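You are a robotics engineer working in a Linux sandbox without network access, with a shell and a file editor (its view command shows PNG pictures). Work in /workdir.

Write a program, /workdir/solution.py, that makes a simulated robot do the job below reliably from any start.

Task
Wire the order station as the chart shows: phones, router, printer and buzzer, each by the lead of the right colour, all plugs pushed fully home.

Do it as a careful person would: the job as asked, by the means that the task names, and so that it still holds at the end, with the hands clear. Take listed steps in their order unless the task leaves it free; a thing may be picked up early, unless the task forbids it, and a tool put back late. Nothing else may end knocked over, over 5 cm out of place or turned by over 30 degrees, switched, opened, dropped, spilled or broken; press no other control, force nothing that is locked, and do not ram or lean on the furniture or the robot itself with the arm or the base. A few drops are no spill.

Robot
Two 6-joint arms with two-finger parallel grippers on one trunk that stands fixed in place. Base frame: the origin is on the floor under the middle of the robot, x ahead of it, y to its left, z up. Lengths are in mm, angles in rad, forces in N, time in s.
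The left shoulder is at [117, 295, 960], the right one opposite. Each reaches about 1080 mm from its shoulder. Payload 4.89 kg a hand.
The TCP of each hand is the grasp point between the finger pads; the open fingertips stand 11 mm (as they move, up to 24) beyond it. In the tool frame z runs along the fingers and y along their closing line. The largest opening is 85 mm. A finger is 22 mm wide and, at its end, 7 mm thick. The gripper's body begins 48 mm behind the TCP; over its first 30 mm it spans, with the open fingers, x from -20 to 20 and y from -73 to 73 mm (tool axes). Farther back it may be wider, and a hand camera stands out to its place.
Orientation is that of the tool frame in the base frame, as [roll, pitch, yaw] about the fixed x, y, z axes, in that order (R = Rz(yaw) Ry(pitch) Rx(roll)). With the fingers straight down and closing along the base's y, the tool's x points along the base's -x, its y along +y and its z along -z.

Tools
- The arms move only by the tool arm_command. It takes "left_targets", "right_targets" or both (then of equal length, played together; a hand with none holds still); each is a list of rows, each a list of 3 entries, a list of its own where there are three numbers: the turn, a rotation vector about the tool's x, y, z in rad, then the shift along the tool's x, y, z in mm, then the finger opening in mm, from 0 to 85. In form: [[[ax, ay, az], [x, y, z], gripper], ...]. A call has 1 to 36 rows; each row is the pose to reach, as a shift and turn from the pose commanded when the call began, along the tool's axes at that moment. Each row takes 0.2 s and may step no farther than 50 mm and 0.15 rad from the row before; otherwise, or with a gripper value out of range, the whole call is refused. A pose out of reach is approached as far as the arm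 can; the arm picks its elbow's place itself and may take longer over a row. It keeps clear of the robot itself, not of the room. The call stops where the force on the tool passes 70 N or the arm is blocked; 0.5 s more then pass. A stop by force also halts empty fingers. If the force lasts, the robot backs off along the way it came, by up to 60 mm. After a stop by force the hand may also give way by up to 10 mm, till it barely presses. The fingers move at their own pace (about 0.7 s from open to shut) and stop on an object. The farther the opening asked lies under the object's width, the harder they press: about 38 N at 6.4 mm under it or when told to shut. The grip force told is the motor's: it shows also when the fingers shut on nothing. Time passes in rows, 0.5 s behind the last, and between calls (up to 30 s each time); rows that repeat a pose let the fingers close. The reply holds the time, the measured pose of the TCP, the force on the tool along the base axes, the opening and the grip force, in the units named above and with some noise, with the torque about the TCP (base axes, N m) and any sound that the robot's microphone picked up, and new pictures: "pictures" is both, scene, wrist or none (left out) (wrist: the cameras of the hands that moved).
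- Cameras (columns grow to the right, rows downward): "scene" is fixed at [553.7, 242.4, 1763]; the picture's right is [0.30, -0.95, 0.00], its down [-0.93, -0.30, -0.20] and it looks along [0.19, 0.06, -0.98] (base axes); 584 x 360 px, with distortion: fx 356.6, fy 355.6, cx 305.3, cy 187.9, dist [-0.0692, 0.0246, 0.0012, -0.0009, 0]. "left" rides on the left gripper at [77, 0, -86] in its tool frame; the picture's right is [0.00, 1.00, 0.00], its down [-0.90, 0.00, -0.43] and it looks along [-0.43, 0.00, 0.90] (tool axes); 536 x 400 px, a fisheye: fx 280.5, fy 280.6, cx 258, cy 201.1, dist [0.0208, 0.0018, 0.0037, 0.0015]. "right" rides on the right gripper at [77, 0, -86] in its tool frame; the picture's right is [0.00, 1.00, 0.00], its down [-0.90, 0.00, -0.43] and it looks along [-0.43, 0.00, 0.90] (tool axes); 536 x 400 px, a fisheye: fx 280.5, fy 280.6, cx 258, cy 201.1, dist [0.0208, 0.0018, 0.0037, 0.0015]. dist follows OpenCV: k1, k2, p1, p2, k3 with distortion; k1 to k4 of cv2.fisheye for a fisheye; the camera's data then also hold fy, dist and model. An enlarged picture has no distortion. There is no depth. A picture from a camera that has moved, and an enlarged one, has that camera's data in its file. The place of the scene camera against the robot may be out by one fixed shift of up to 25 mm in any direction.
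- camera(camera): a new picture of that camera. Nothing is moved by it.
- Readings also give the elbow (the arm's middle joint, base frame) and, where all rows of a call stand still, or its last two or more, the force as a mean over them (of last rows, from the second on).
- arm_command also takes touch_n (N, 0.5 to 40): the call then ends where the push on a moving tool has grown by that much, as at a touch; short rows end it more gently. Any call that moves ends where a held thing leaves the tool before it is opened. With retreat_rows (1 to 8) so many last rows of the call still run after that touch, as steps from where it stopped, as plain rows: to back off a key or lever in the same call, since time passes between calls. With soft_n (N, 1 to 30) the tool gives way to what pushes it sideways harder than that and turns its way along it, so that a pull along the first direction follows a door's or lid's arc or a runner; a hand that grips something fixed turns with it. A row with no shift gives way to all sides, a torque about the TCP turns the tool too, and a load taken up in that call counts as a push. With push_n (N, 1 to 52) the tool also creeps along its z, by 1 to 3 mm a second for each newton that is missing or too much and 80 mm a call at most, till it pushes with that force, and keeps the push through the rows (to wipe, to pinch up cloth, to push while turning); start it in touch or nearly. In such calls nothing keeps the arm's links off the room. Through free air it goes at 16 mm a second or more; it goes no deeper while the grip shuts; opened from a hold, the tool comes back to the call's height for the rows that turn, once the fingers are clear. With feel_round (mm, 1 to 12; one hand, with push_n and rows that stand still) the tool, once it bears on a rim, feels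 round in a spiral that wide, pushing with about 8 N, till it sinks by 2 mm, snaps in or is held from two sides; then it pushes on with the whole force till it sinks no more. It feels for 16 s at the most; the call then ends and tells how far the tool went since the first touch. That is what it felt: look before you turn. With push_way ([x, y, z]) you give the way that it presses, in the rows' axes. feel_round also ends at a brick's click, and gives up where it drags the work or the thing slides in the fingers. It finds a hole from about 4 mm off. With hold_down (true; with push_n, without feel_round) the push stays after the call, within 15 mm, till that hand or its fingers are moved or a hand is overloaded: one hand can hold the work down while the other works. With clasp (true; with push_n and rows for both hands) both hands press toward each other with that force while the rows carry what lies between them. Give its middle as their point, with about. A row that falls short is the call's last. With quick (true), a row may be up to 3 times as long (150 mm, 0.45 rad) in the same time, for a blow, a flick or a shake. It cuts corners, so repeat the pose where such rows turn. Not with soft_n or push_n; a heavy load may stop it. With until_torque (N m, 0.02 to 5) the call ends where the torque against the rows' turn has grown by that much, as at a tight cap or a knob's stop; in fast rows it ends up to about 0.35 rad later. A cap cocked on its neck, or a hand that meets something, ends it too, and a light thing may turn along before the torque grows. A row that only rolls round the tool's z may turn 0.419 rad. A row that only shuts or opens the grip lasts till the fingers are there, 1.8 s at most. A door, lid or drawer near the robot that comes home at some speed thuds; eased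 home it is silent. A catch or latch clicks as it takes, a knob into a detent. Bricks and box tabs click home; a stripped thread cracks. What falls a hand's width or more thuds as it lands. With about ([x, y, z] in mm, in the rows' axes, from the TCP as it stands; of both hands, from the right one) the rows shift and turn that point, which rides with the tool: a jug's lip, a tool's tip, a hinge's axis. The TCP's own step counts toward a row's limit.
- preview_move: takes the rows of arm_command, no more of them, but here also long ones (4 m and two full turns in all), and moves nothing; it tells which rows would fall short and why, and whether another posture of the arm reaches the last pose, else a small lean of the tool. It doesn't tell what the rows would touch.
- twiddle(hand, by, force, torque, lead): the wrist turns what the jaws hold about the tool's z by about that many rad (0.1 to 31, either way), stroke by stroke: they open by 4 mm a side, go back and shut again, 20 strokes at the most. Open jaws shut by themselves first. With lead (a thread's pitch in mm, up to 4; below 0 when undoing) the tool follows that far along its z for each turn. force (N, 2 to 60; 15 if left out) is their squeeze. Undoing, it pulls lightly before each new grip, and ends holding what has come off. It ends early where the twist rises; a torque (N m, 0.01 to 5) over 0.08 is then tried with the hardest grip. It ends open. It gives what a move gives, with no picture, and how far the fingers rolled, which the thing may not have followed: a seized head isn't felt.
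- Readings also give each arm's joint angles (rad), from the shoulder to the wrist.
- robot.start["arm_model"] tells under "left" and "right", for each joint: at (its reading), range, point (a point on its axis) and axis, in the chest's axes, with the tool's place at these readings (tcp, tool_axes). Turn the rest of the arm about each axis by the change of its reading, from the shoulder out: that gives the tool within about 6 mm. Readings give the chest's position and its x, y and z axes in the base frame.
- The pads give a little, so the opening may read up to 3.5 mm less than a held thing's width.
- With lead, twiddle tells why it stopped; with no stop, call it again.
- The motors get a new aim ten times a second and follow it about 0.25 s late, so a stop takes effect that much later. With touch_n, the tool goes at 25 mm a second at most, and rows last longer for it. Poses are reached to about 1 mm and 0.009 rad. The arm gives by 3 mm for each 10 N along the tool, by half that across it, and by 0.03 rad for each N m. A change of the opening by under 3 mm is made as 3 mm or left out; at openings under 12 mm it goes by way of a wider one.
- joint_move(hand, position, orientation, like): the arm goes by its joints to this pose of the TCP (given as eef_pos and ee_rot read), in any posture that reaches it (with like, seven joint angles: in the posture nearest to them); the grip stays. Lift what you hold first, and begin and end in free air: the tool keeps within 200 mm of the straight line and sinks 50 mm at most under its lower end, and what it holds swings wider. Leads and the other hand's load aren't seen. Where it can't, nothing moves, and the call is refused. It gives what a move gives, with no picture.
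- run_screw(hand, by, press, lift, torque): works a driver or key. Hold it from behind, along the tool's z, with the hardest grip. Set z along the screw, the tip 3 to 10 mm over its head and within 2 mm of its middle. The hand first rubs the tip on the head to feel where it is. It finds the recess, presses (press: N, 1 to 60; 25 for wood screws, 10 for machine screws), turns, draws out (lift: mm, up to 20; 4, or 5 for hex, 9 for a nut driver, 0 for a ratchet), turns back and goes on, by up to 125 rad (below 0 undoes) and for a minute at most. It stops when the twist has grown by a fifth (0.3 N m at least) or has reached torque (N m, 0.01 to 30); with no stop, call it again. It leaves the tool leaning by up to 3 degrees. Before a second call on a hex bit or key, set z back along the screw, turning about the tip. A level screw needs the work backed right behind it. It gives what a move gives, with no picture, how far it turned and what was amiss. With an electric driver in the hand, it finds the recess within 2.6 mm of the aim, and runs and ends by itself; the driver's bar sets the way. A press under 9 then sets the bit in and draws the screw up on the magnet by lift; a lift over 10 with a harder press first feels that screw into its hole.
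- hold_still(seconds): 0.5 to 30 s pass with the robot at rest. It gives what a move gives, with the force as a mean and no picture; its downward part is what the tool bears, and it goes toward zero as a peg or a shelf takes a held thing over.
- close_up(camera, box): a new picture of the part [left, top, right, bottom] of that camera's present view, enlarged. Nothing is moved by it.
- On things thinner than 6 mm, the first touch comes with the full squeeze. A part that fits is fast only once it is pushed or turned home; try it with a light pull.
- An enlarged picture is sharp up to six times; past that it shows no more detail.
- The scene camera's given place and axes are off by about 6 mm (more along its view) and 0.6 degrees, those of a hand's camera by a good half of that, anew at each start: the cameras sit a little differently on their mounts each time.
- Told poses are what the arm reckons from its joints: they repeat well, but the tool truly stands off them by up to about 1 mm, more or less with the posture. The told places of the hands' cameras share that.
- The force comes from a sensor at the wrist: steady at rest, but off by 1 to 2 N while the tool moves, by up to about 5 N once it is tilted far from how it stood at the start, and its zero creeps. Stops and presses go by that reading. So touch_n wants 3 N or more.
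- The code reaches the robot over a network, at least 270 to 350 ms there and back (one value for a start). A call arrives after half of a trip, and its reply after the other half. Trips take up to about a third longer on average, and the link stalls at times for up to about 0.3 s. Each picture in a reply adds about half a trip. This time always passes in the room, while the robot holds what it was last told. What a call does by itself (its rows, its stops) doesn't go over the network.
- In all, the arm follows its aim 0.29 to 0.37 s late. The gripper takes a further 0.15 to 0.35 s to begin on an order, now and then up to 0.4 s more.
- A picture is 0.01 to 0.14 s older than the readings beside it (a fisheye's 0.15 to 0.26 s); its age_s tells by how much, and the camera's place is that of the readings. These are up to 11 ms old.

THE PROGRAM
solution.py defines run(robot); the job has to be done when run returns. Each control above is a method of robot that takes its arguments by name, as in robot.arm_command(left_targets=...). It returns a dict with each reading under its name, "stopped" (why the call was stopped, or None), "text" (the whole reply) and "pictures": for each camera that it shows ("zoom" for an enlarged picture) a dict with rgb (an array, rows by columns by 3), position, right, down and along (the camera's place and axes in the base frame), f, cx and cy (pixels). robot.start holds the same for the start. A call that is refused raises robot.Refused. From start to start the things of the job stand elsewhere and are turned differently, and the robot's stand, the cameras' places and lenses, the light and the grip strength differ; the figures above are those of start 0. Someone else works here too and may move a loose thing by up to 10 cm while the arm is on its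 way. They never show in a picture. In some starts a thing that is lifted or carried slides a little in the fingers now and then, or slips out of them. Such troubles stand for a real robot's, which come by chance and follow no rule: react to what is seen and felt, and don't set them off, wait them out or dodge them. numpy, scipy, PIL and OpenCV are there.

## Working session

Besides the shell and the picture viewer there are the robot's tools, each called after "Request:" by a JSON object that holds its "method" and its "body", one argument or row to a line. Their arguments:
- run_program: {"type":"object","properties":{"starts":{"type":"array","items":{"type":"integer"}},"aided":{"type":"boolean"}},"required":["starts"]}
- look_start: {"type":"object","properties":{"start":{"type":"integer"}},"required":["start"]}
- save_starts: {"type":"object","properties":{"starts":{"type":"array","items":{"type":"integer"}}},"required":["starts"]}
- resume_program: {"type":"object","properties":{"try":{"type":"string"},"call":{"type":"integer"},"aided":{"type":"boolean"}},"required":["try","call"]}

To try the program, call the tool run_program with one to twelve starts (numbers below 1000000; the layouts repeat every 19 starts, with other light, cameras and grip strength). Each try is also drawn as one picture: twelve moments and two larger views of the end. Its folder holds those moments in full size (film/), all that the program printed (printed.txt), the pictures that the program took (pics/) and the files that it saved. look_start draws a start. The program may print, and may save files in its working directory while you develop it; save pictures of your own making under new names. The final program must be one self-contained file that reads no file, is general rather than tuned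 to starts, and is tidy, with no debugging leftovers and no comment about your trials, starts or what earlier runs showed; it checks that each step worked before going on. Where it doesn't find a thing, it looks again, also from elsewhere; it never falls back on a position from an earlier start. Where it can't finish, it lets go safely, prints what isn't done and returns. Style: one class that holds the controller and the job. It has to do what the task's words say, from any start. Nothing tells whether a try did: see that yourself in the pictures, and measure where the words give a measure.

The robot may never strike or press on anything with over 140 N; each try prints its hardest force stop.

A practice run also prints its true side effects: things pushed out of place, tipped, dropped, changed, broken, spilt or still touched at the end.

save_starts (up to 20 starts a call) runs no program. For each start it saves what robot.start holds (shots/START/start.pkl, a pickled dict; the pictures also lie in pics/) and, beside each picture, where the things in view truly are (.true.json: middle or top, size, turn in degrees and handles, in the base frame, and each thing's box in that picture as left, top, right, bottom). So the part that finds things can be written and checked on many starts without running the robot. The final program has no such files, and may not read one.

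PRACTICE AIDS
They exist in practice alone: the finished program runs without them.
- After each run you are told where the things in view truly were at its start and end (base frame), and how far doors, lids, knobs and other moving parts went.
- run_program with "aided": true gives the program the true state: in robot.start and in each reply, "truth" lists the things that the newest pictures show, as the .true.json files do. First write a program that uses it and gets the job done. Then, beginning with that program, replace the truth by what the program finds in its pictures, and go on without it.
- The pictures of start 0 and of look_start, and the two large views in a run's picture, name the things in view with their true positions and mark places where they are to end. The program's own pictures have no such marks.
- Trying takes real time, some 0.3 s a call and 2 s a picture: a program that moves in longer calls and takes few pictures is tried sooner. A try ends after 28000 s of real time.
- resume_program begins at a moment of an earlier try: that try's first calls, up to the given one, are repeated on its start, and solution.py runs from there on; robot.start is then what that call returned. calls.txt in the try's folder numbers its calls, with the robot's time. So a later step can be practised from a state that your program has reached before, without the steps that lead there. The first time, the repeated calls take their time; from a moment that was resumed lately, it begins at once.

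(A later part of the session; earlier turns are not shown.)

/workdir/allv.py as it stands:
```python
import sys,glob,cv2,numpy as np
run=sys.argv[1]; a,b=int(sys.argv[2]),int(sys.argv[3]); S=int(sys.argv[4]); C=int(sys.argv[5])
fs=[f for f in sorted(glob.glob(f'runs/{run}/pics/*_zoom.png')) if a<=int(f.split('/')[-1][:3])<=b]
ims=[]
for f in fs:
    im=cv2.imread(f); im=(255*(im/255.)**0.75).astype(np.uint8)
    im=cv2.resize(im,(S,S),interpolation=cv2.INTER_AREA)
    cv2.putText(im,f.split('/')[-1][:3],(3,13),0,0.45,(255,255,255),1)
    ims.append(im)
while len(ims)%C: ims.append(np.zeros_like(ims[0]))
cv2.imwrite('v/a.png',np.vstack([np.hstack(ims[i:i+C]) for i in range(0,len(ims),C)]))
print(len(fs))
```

View /workdir/v/a.png

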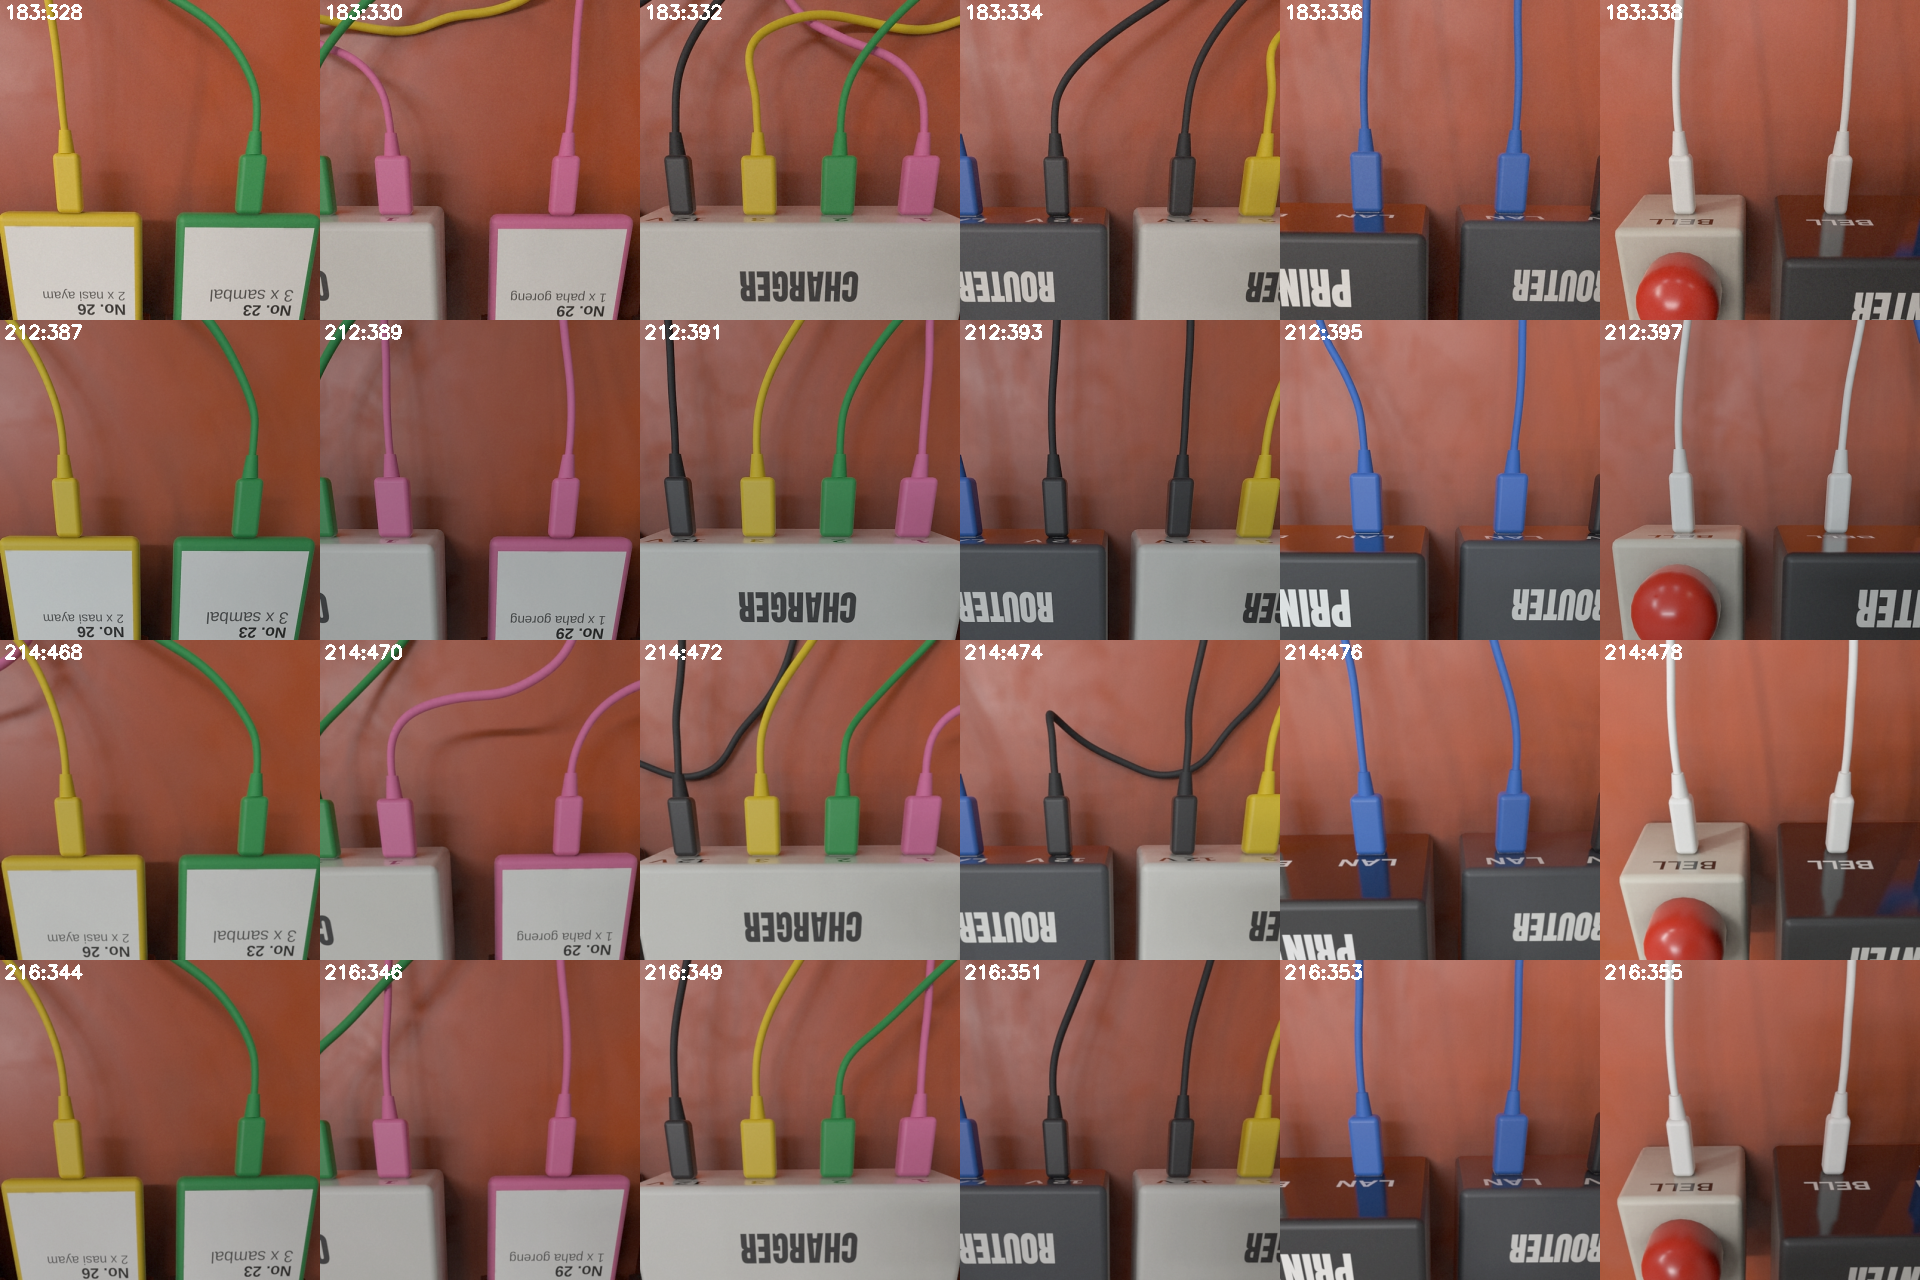

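View /workdir/v/b.png

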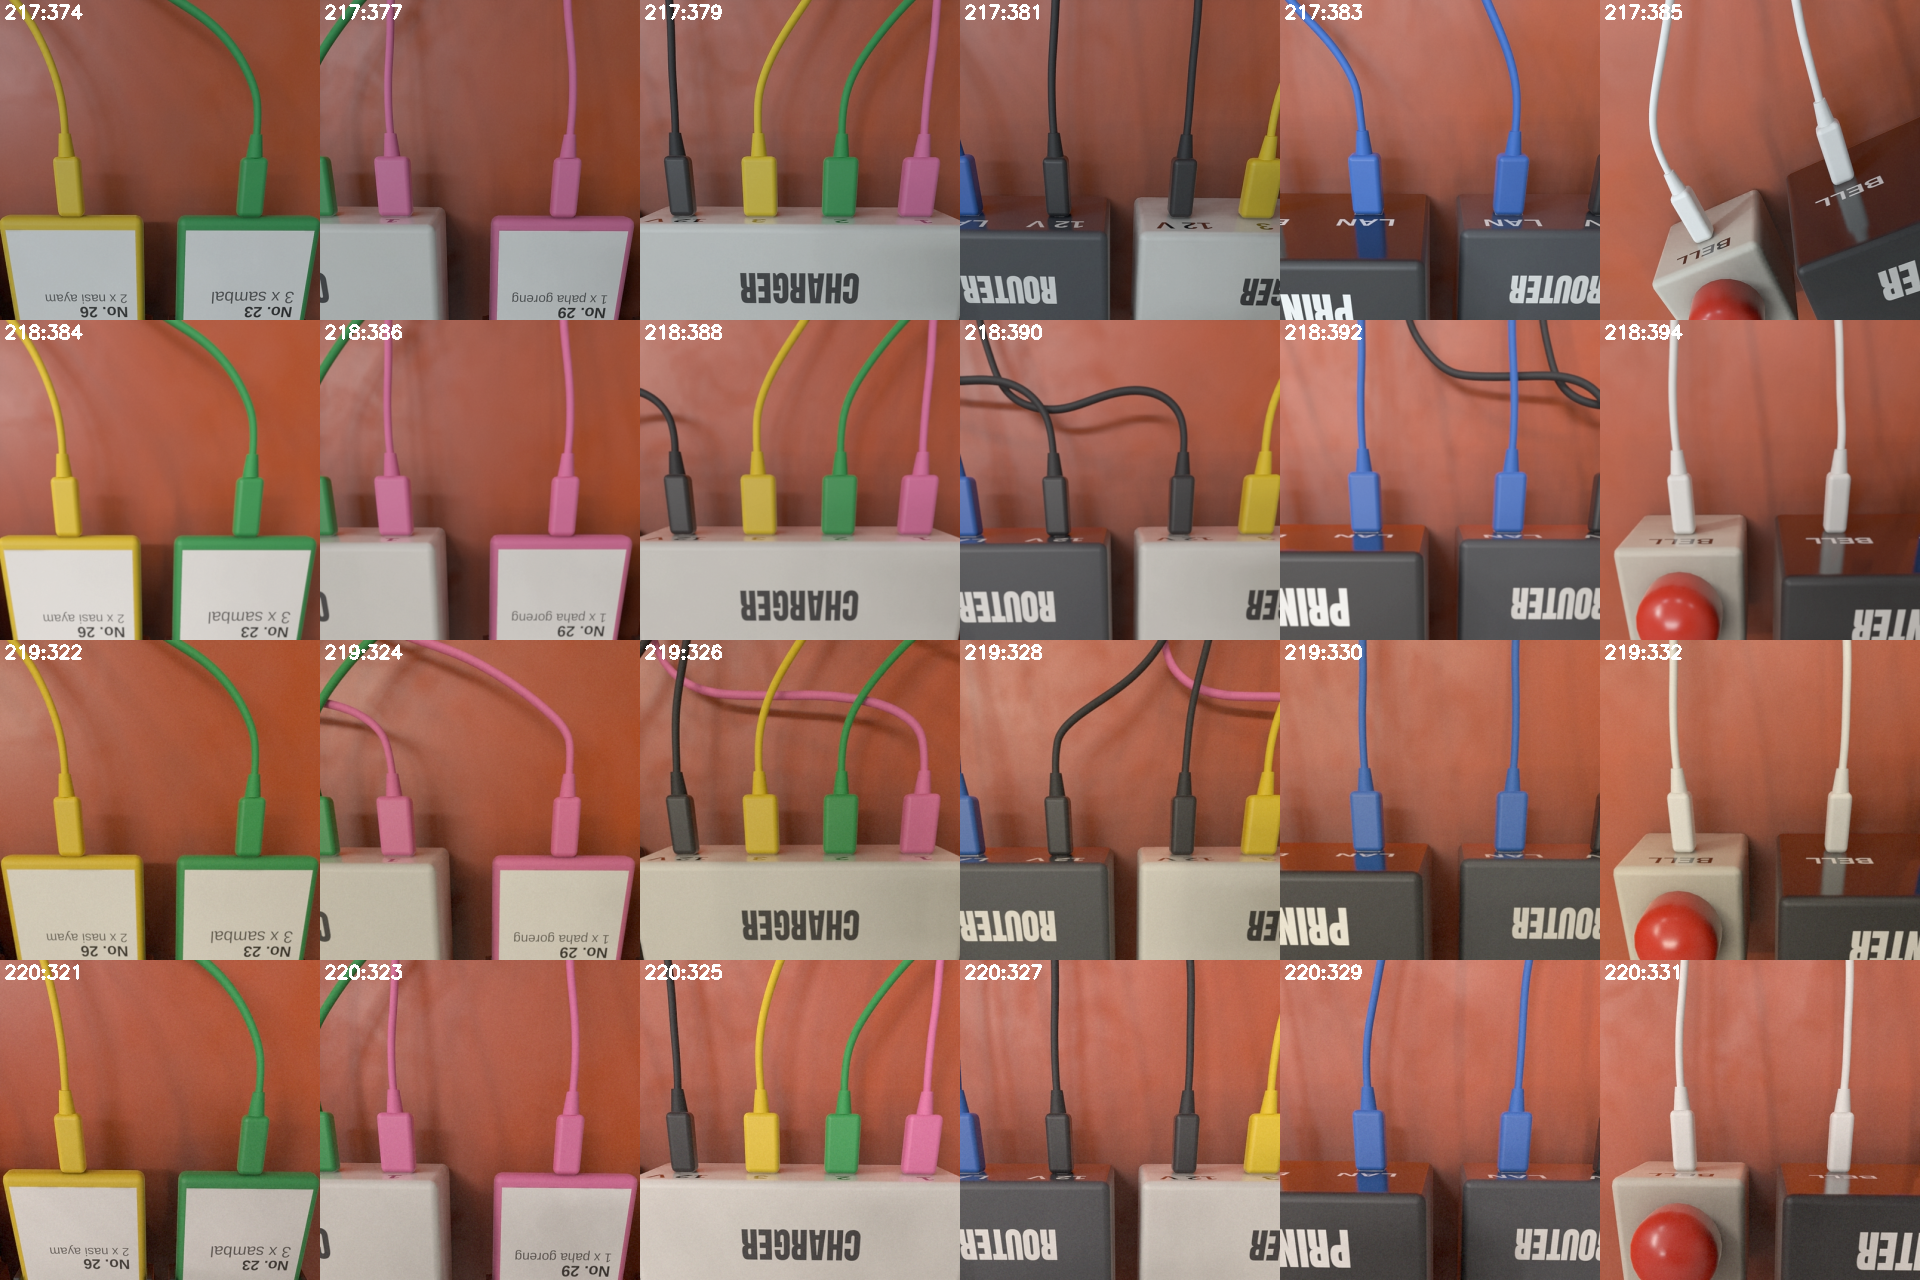

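View /workdir/v/c.png

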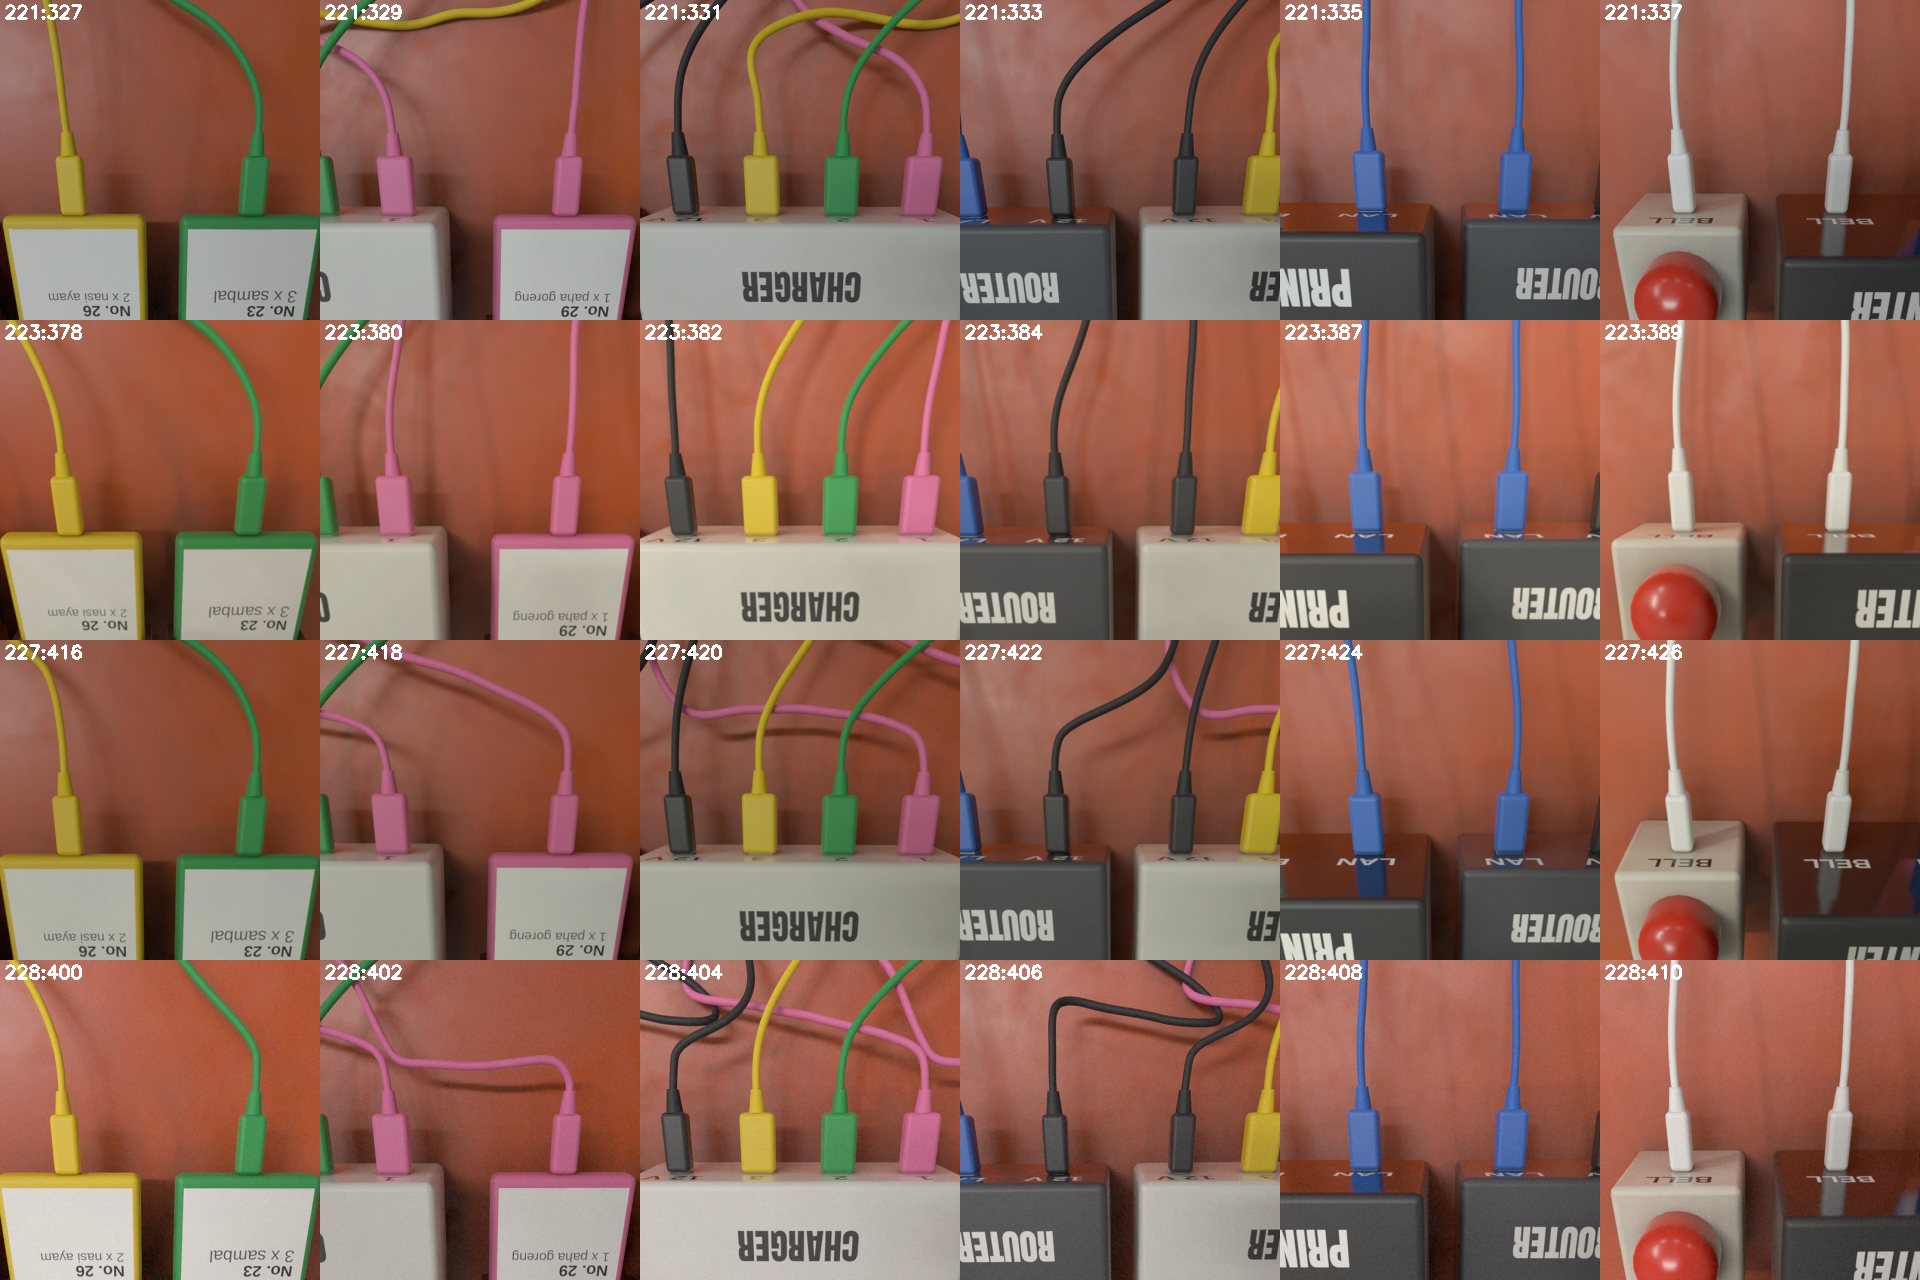

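```bash
cd /workdir && python3 - <<'EOF'
import cv2,numpy as np
im=cv2.imread('runs/039_start217/pics/385_zoom.png'); print(im.shape)
im=cv2.resize(im,None,fx=1400/im.shape[1],fy=1400/im.shape[1],interpolation=cv2.INTER_CUBIC)
cv2.imwrite('v/b.png',im[350:1300])
EOF
python3 allv.py 039_start214 30 700 118 16; cp v/a.png v/m214.png; python3 allv.py 039_start227 30 700 118 16; cp v/a.png v/m227.png; python3 allv.py 039_start228 30 700 118 16; cp v/a.png v/m228.png
```

```text
(536, 536, 3)
114
100
100
```

View /workdir/v/b.png

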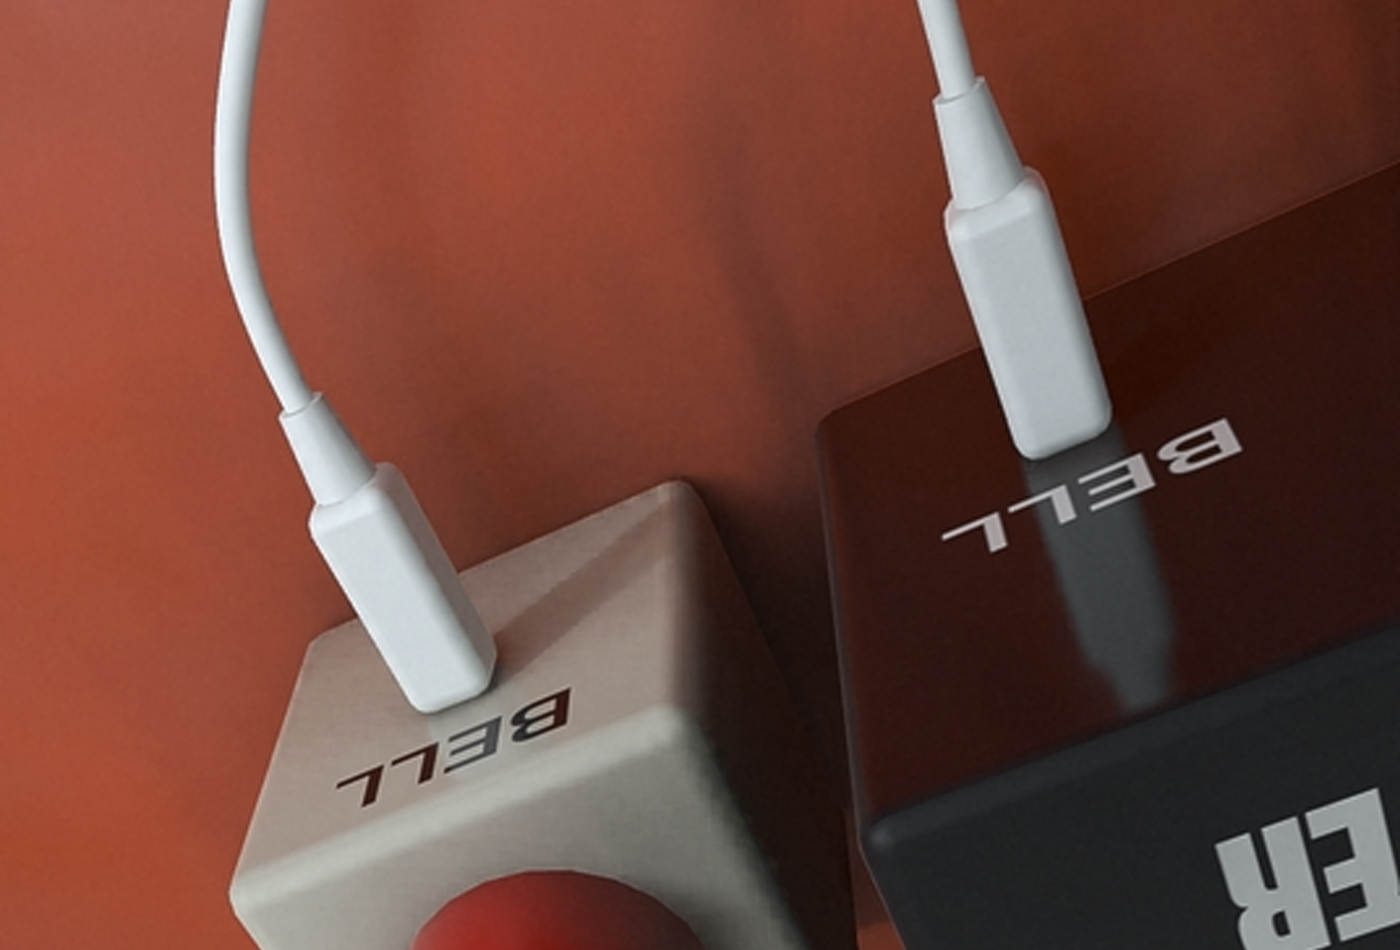

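View /workdir/v/m214.png

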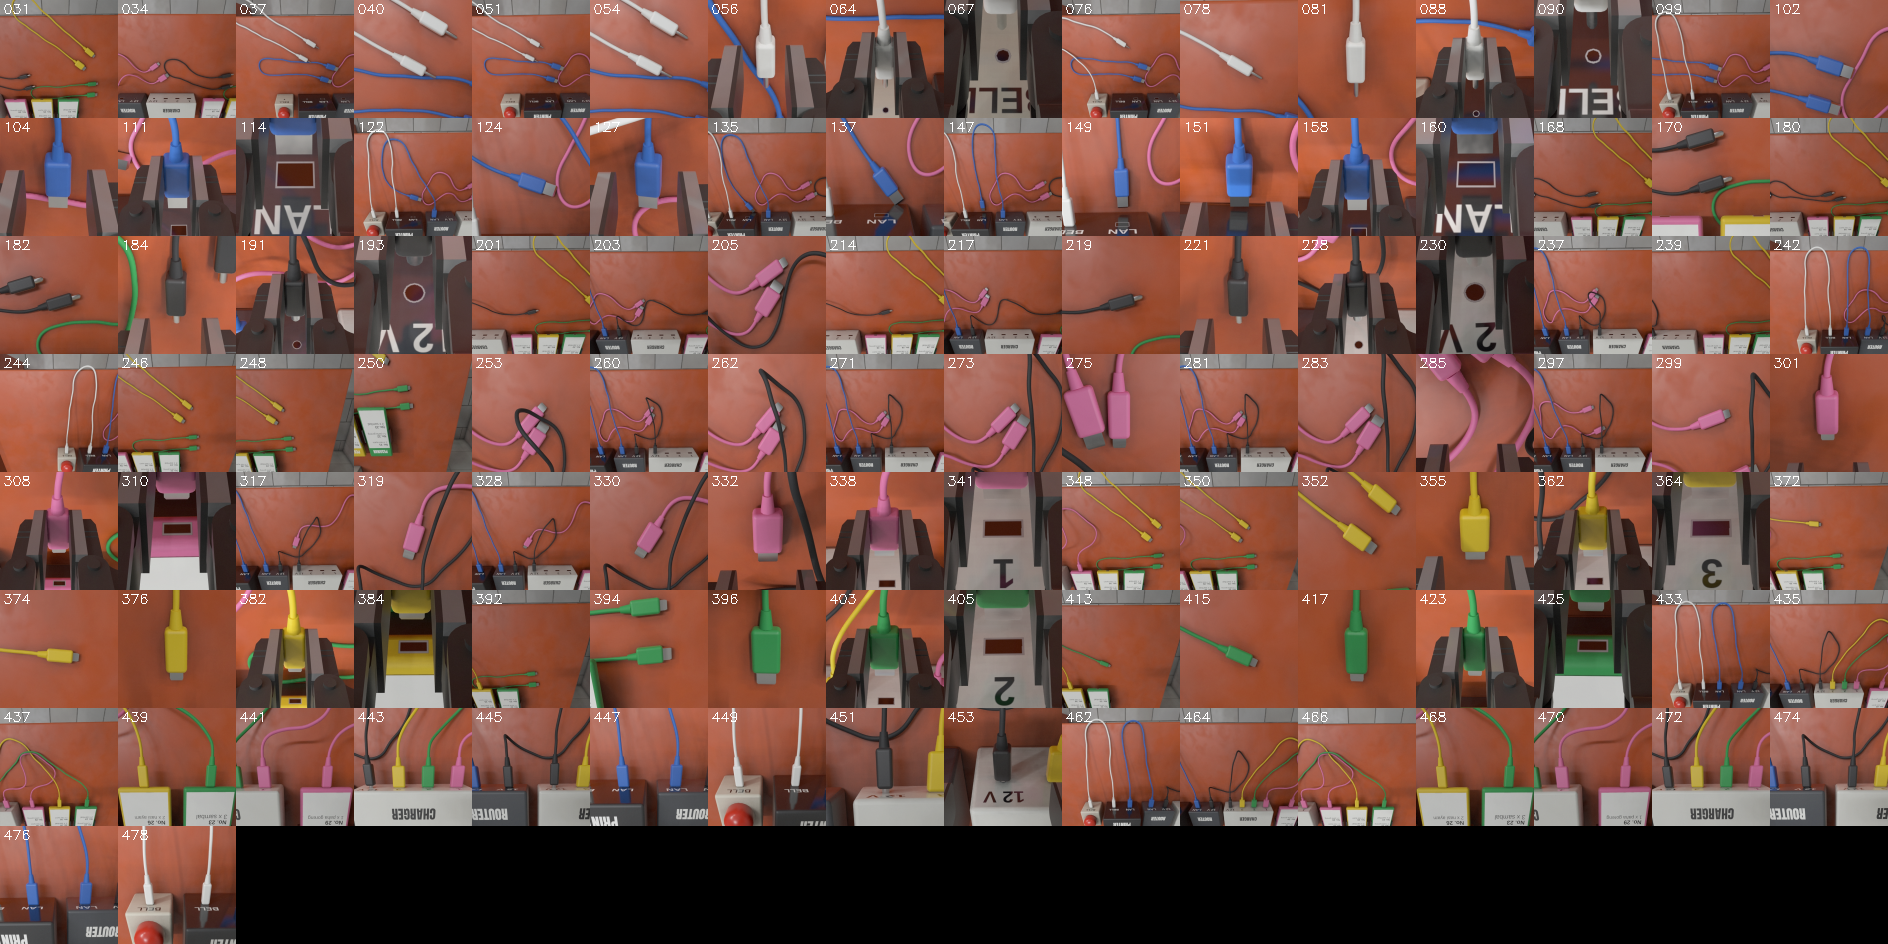

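```bash
cd /workdir && sed -n 108,150p runs/039_start214/calls.txt | cut -c1-260; echo; for d in runs/039_start*; do echo "$d: $(wc -l < $d/calls.txt) calls; $(grep -ciE 'left the|leaves|slip|thud|drop' $d/calls.txt)"; done
```

```text
108 239.7 s close_up
109 243.0 s arm_command
110 245.2 s arm_command
111 248.9 s arm_command
112 250.8 s arm_command
113 258.2 s arm_command
114 260.0 s arm_command
115 262.6 s arm_command
116 262.9 s close_up
117 267.7 s arm_command
118 268.0 s close_up
119 270.6 s arm_command
120 271.0 s close_up
121 272.7 s arm_command
122 276.1 s arm_command
123 277.9 s arm_command
124 279.8 s arm_command
125 282.2 s arm_command
126 282.5 s close_up
127 285.1 s arm_command
128 285.4 s close_up
129 287.6 s arm_command
130 292.1 s arm_command
131 294.2 s arm_command
132 295.8 s arm_command
133 297.6 s arm_command
134 301.2 s arm_command
135 301.6 s close_up
136 305.7 s arm_command
137 306.1 s close_up
138 308.8 s arm_command
139 311.0 s arm_command
140 314.7 s arm_command
141 316.5 s arm_command
142 323.9 s arm_command
143 325.7 s arm_command
144 328.4 s arm_command
145 328.7 s close_up
146 332.6 s arm_command
147 333.0 s close_up
148 337.9 s arm_command
149 338.2 s close_up
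150 339.7 s arm_command

runs/039_start183: 291 calls; 0
runs/039_start212: 349 calls; 0
runs/039_start214: 425 calls; 0
runs/039_start216: 309 calls; 0
runs/039_start217: 337 calls; 0
runs/039_start218: 346 calls; 0
runs/039_start219: 287 calls; 0
runs/039_start220: 287 calls; 0
runs/039_start221: 291 calls; 0
runs/039_start223: 339 calls; 0
runs/039_start227: 376 calls; 0
runs/039_start228: 361 calls; 0
```

View /workdir/v/m227.png

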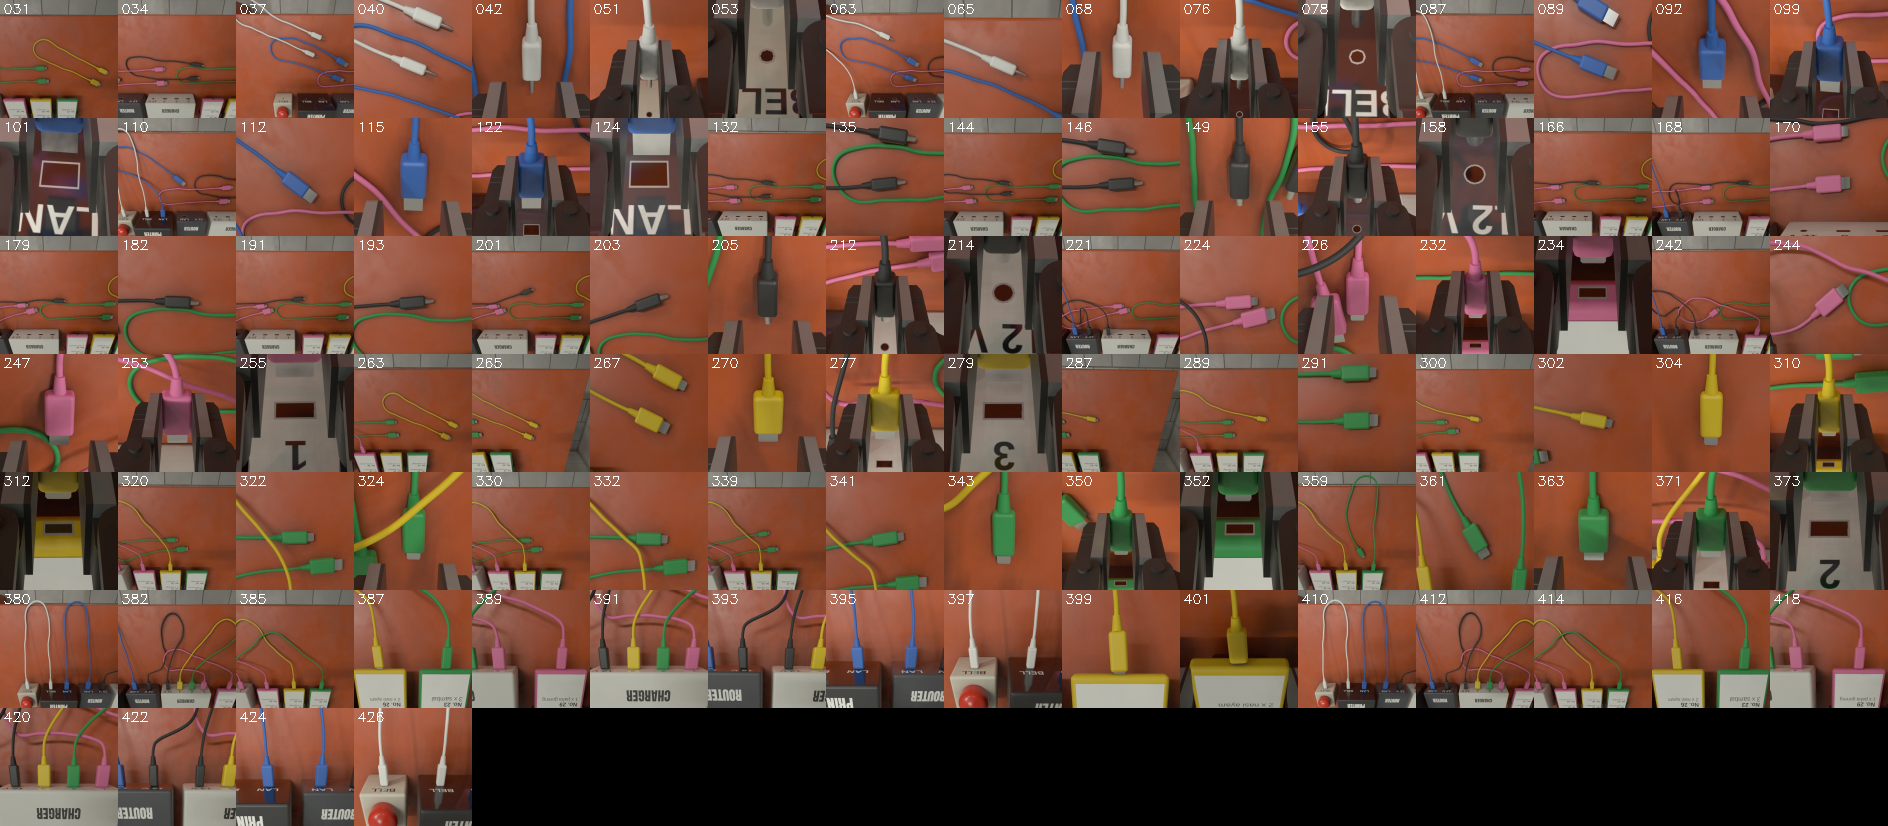

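View /workdir/v/m228.png

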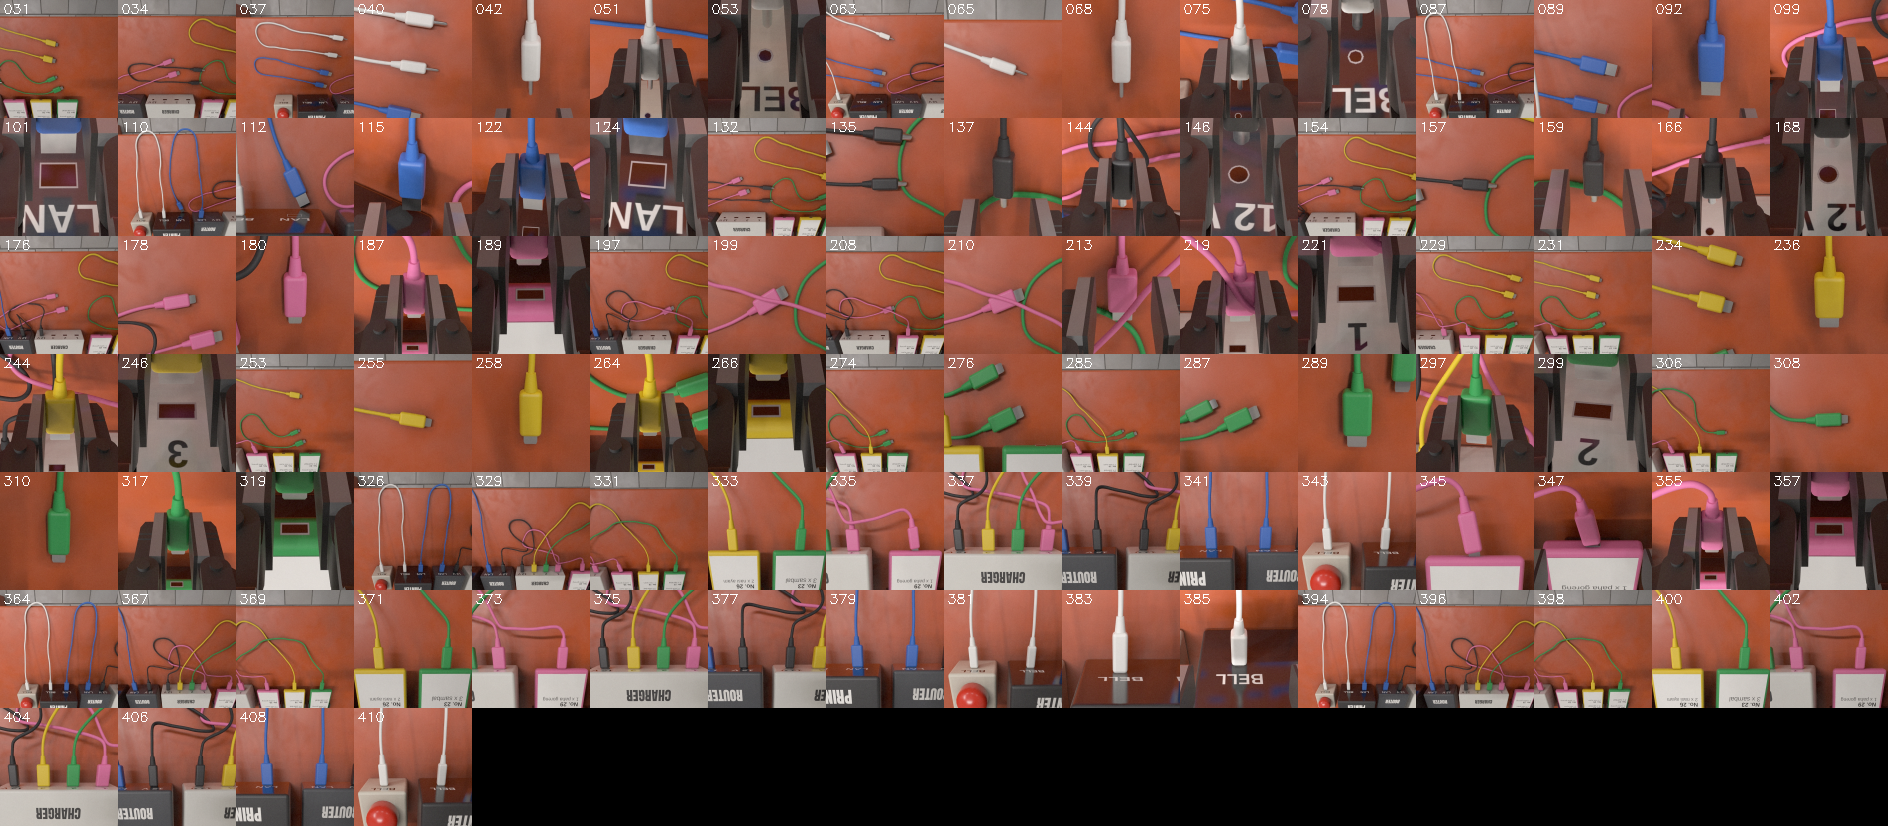

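```bash
cd /workdir && python3 allv.py 039_start214 120 152 470 4; grep -n "def " solution.py
```

```text
8
66:def rot(axis, angle):
70:def heading(yaw):
74:def wrap(angle):
78:def view_of(picture):
86:def project(view, points):
105:def sample(image, pixels, outside=0, smooth=True):
112:def grid(*spans):
117:def paints(rgb):
133:def locate_station(views):
137:    def seen(paint, points):
164:def socket_place(name):
168:def hole_pattern(kind, res):
182:def find_holes(view, names, search, play, res=6):
207:def sight_holes(view, names, search):
217:def tool_axes(pose):
222:def hand_pieces(opening):
235:def hand_points(opening):
243:def clearance(points, boxes):
251:def hand_mask(view):
259:def in_sight(view, points, pixels):
281:    def size(self):
286:    def angles(self):
291:    def tip(self):
294:    def shifted(self, by):
299:    def parts(self):
301:        def rod(*ends):
317:def seated_plug(name, out=0.0, yaw=0.0, pitch=0.0):
324:def outline(view, plug):
348:def edges_near(view, plug, search):
372:def fit_plug(views, guess, spread, search=3.0):
378:        def misses(x):
394:def plan_view(view, xs, ys, height):
402:def spot_plugs(view, colour, middle, radius):
444:def read_plug(views, colour, kinds, spot, yaw):
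457:def read_seated(view, name):
463:def misfits(seen, short):
471:def place_lying(view, plug):
481:def free_counter(view, middle, radius, but=None):
493:def free_spots(view, wish, radius):
503:def better_spots(view, plug):
516:def paint_along(view, colour, points):
521:def trace(view, plug):
535:def crowding(views, plug):
548:    def share(shift, play, low, high=50):
555:def follow(view, plug, rival=None):
566:def covered_length(view, plug, rival):
575:def pose_of(place, axes):
580:def back_off(pose, distance):
585:def in_hand(plug, pose):
591:def in_room(held, pose):
597:def holding(held, tip, yaw=0.0, roll=0.0):
603:def squared(held):
625:    def __init__(self, robot):
653:    def arm_measures(start, hand):
665:    def reading(self, hand):
669:    def to_base(self, hand, pose):
674:    def to_pose(self, hand, place, axes):
679:    def pose(self):
682:    def force(self):
685:    def gap(self):
688:    def posture(self, hand, pose):
699:    def spare_reach(self, hand, pose):
703:    def obstacles(self):
708:    def room(self, pose, points):
714:    def send(self, targets, **options):
728:    def steps(self, poses, stride):
741:    def move(self, *poses, stride=45.0, opening=None, rest=0, **options):
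753:    def travel(self, goal, opening=None, stride=45.0, rest=1):
766:    def park(self):
774:    def workers(self):
776:        def inward(hand):
782:    def switch_to(self, hand):
789:    def use(self, hand):
797:    def corrected(view, mount_error, station):
804:    def look(self, middle, radius):
819:    def vantage(self, hand, target, distance, ways, margin=12.0):
833:    def from_above(self, hand, target, distance, slope=1.5):
839:    def fit_station(self, record):
843:        def misses(x):
857:    def feel_counter(self, near):
870:    def survey(self):
902:    def open_ends(self, colour):
906:    def open_kinds(self, colour):
909:    def overview(self, y, x=-105.0):
927:    def find(self, colour, shift):
942:    def inspect(self, rough, view):
954:    def grasp_options(self, plug, views, exact):
982:    def best_grasp(self, plug, views, name=None, hands=None):
1009:    def take(self, plug, views, grasp, name=None):
1042:    def has(self, held):
1045:    def lay_down(self, held, spots, yaw=None, above=0.5):
1064:    def set_down(self):
1074:    def let_go(self, width):
1081:    def free_hand(self, poses, points, margin):
1087:    def lift_aside(self, plug, views, spots, yaw=None):
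1095:    def handy(self, plug, spots):
1100:    def reach_down(self, pose, way):
1110:    def push_aside(self, plug, views, spots):
1129:    def slide_aside(self, plug, views, spots):
1151:    def take_cable(self, plug, view):
1185:    def tug_aside(self, plug, views, spots):
1201:    def ease(self, plug, views, keep_off=(0, 0)):
1214:    def must_cross(self, colour, y, to):
1218:    def swing(self, held, start, end, yaw=0.0):
1229:    def hoist(self, held, name):
1239:    def check_grip(self, held):
1251:    def press(self, held, aim, force):
1259:    def plug_in(self, gripped, name):
1293:    def take_seated(self, name):
1295:        def grip_pose(plug):
1320:    def unplug(self, name):
1333:    def press_home(self, name):
1341:    def plug_anew(self, name, lean):
1349:    def lay_anew(self, colour):
1360:    def socket_for(self, plug):
1363:    def next_ends(self, colour, found):
1379:    def clear_before(self, name, colour):
1383:        def in_the_way(plugs):
1395:    def secure(self, rough, view, y):
1402:    def work_on(self, rough, view, name, others, woven=False):
1430:    def wire(self, colour):
1445:    def look_over(self, pair):
1455:    def lying_under(self, pair):
1462:    def lift_over(self, rough, view, start, end):
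1472:    def unweave(self, pair):
1495:    def review(self):
1505:    def gauge(self):
1520:    def locate(self, pictures):
1525:    def begin(self):
1540:    def go_round(self):
1559:    def unfinished(self):
1563:    def run(self):
1578:def run(robot):
```

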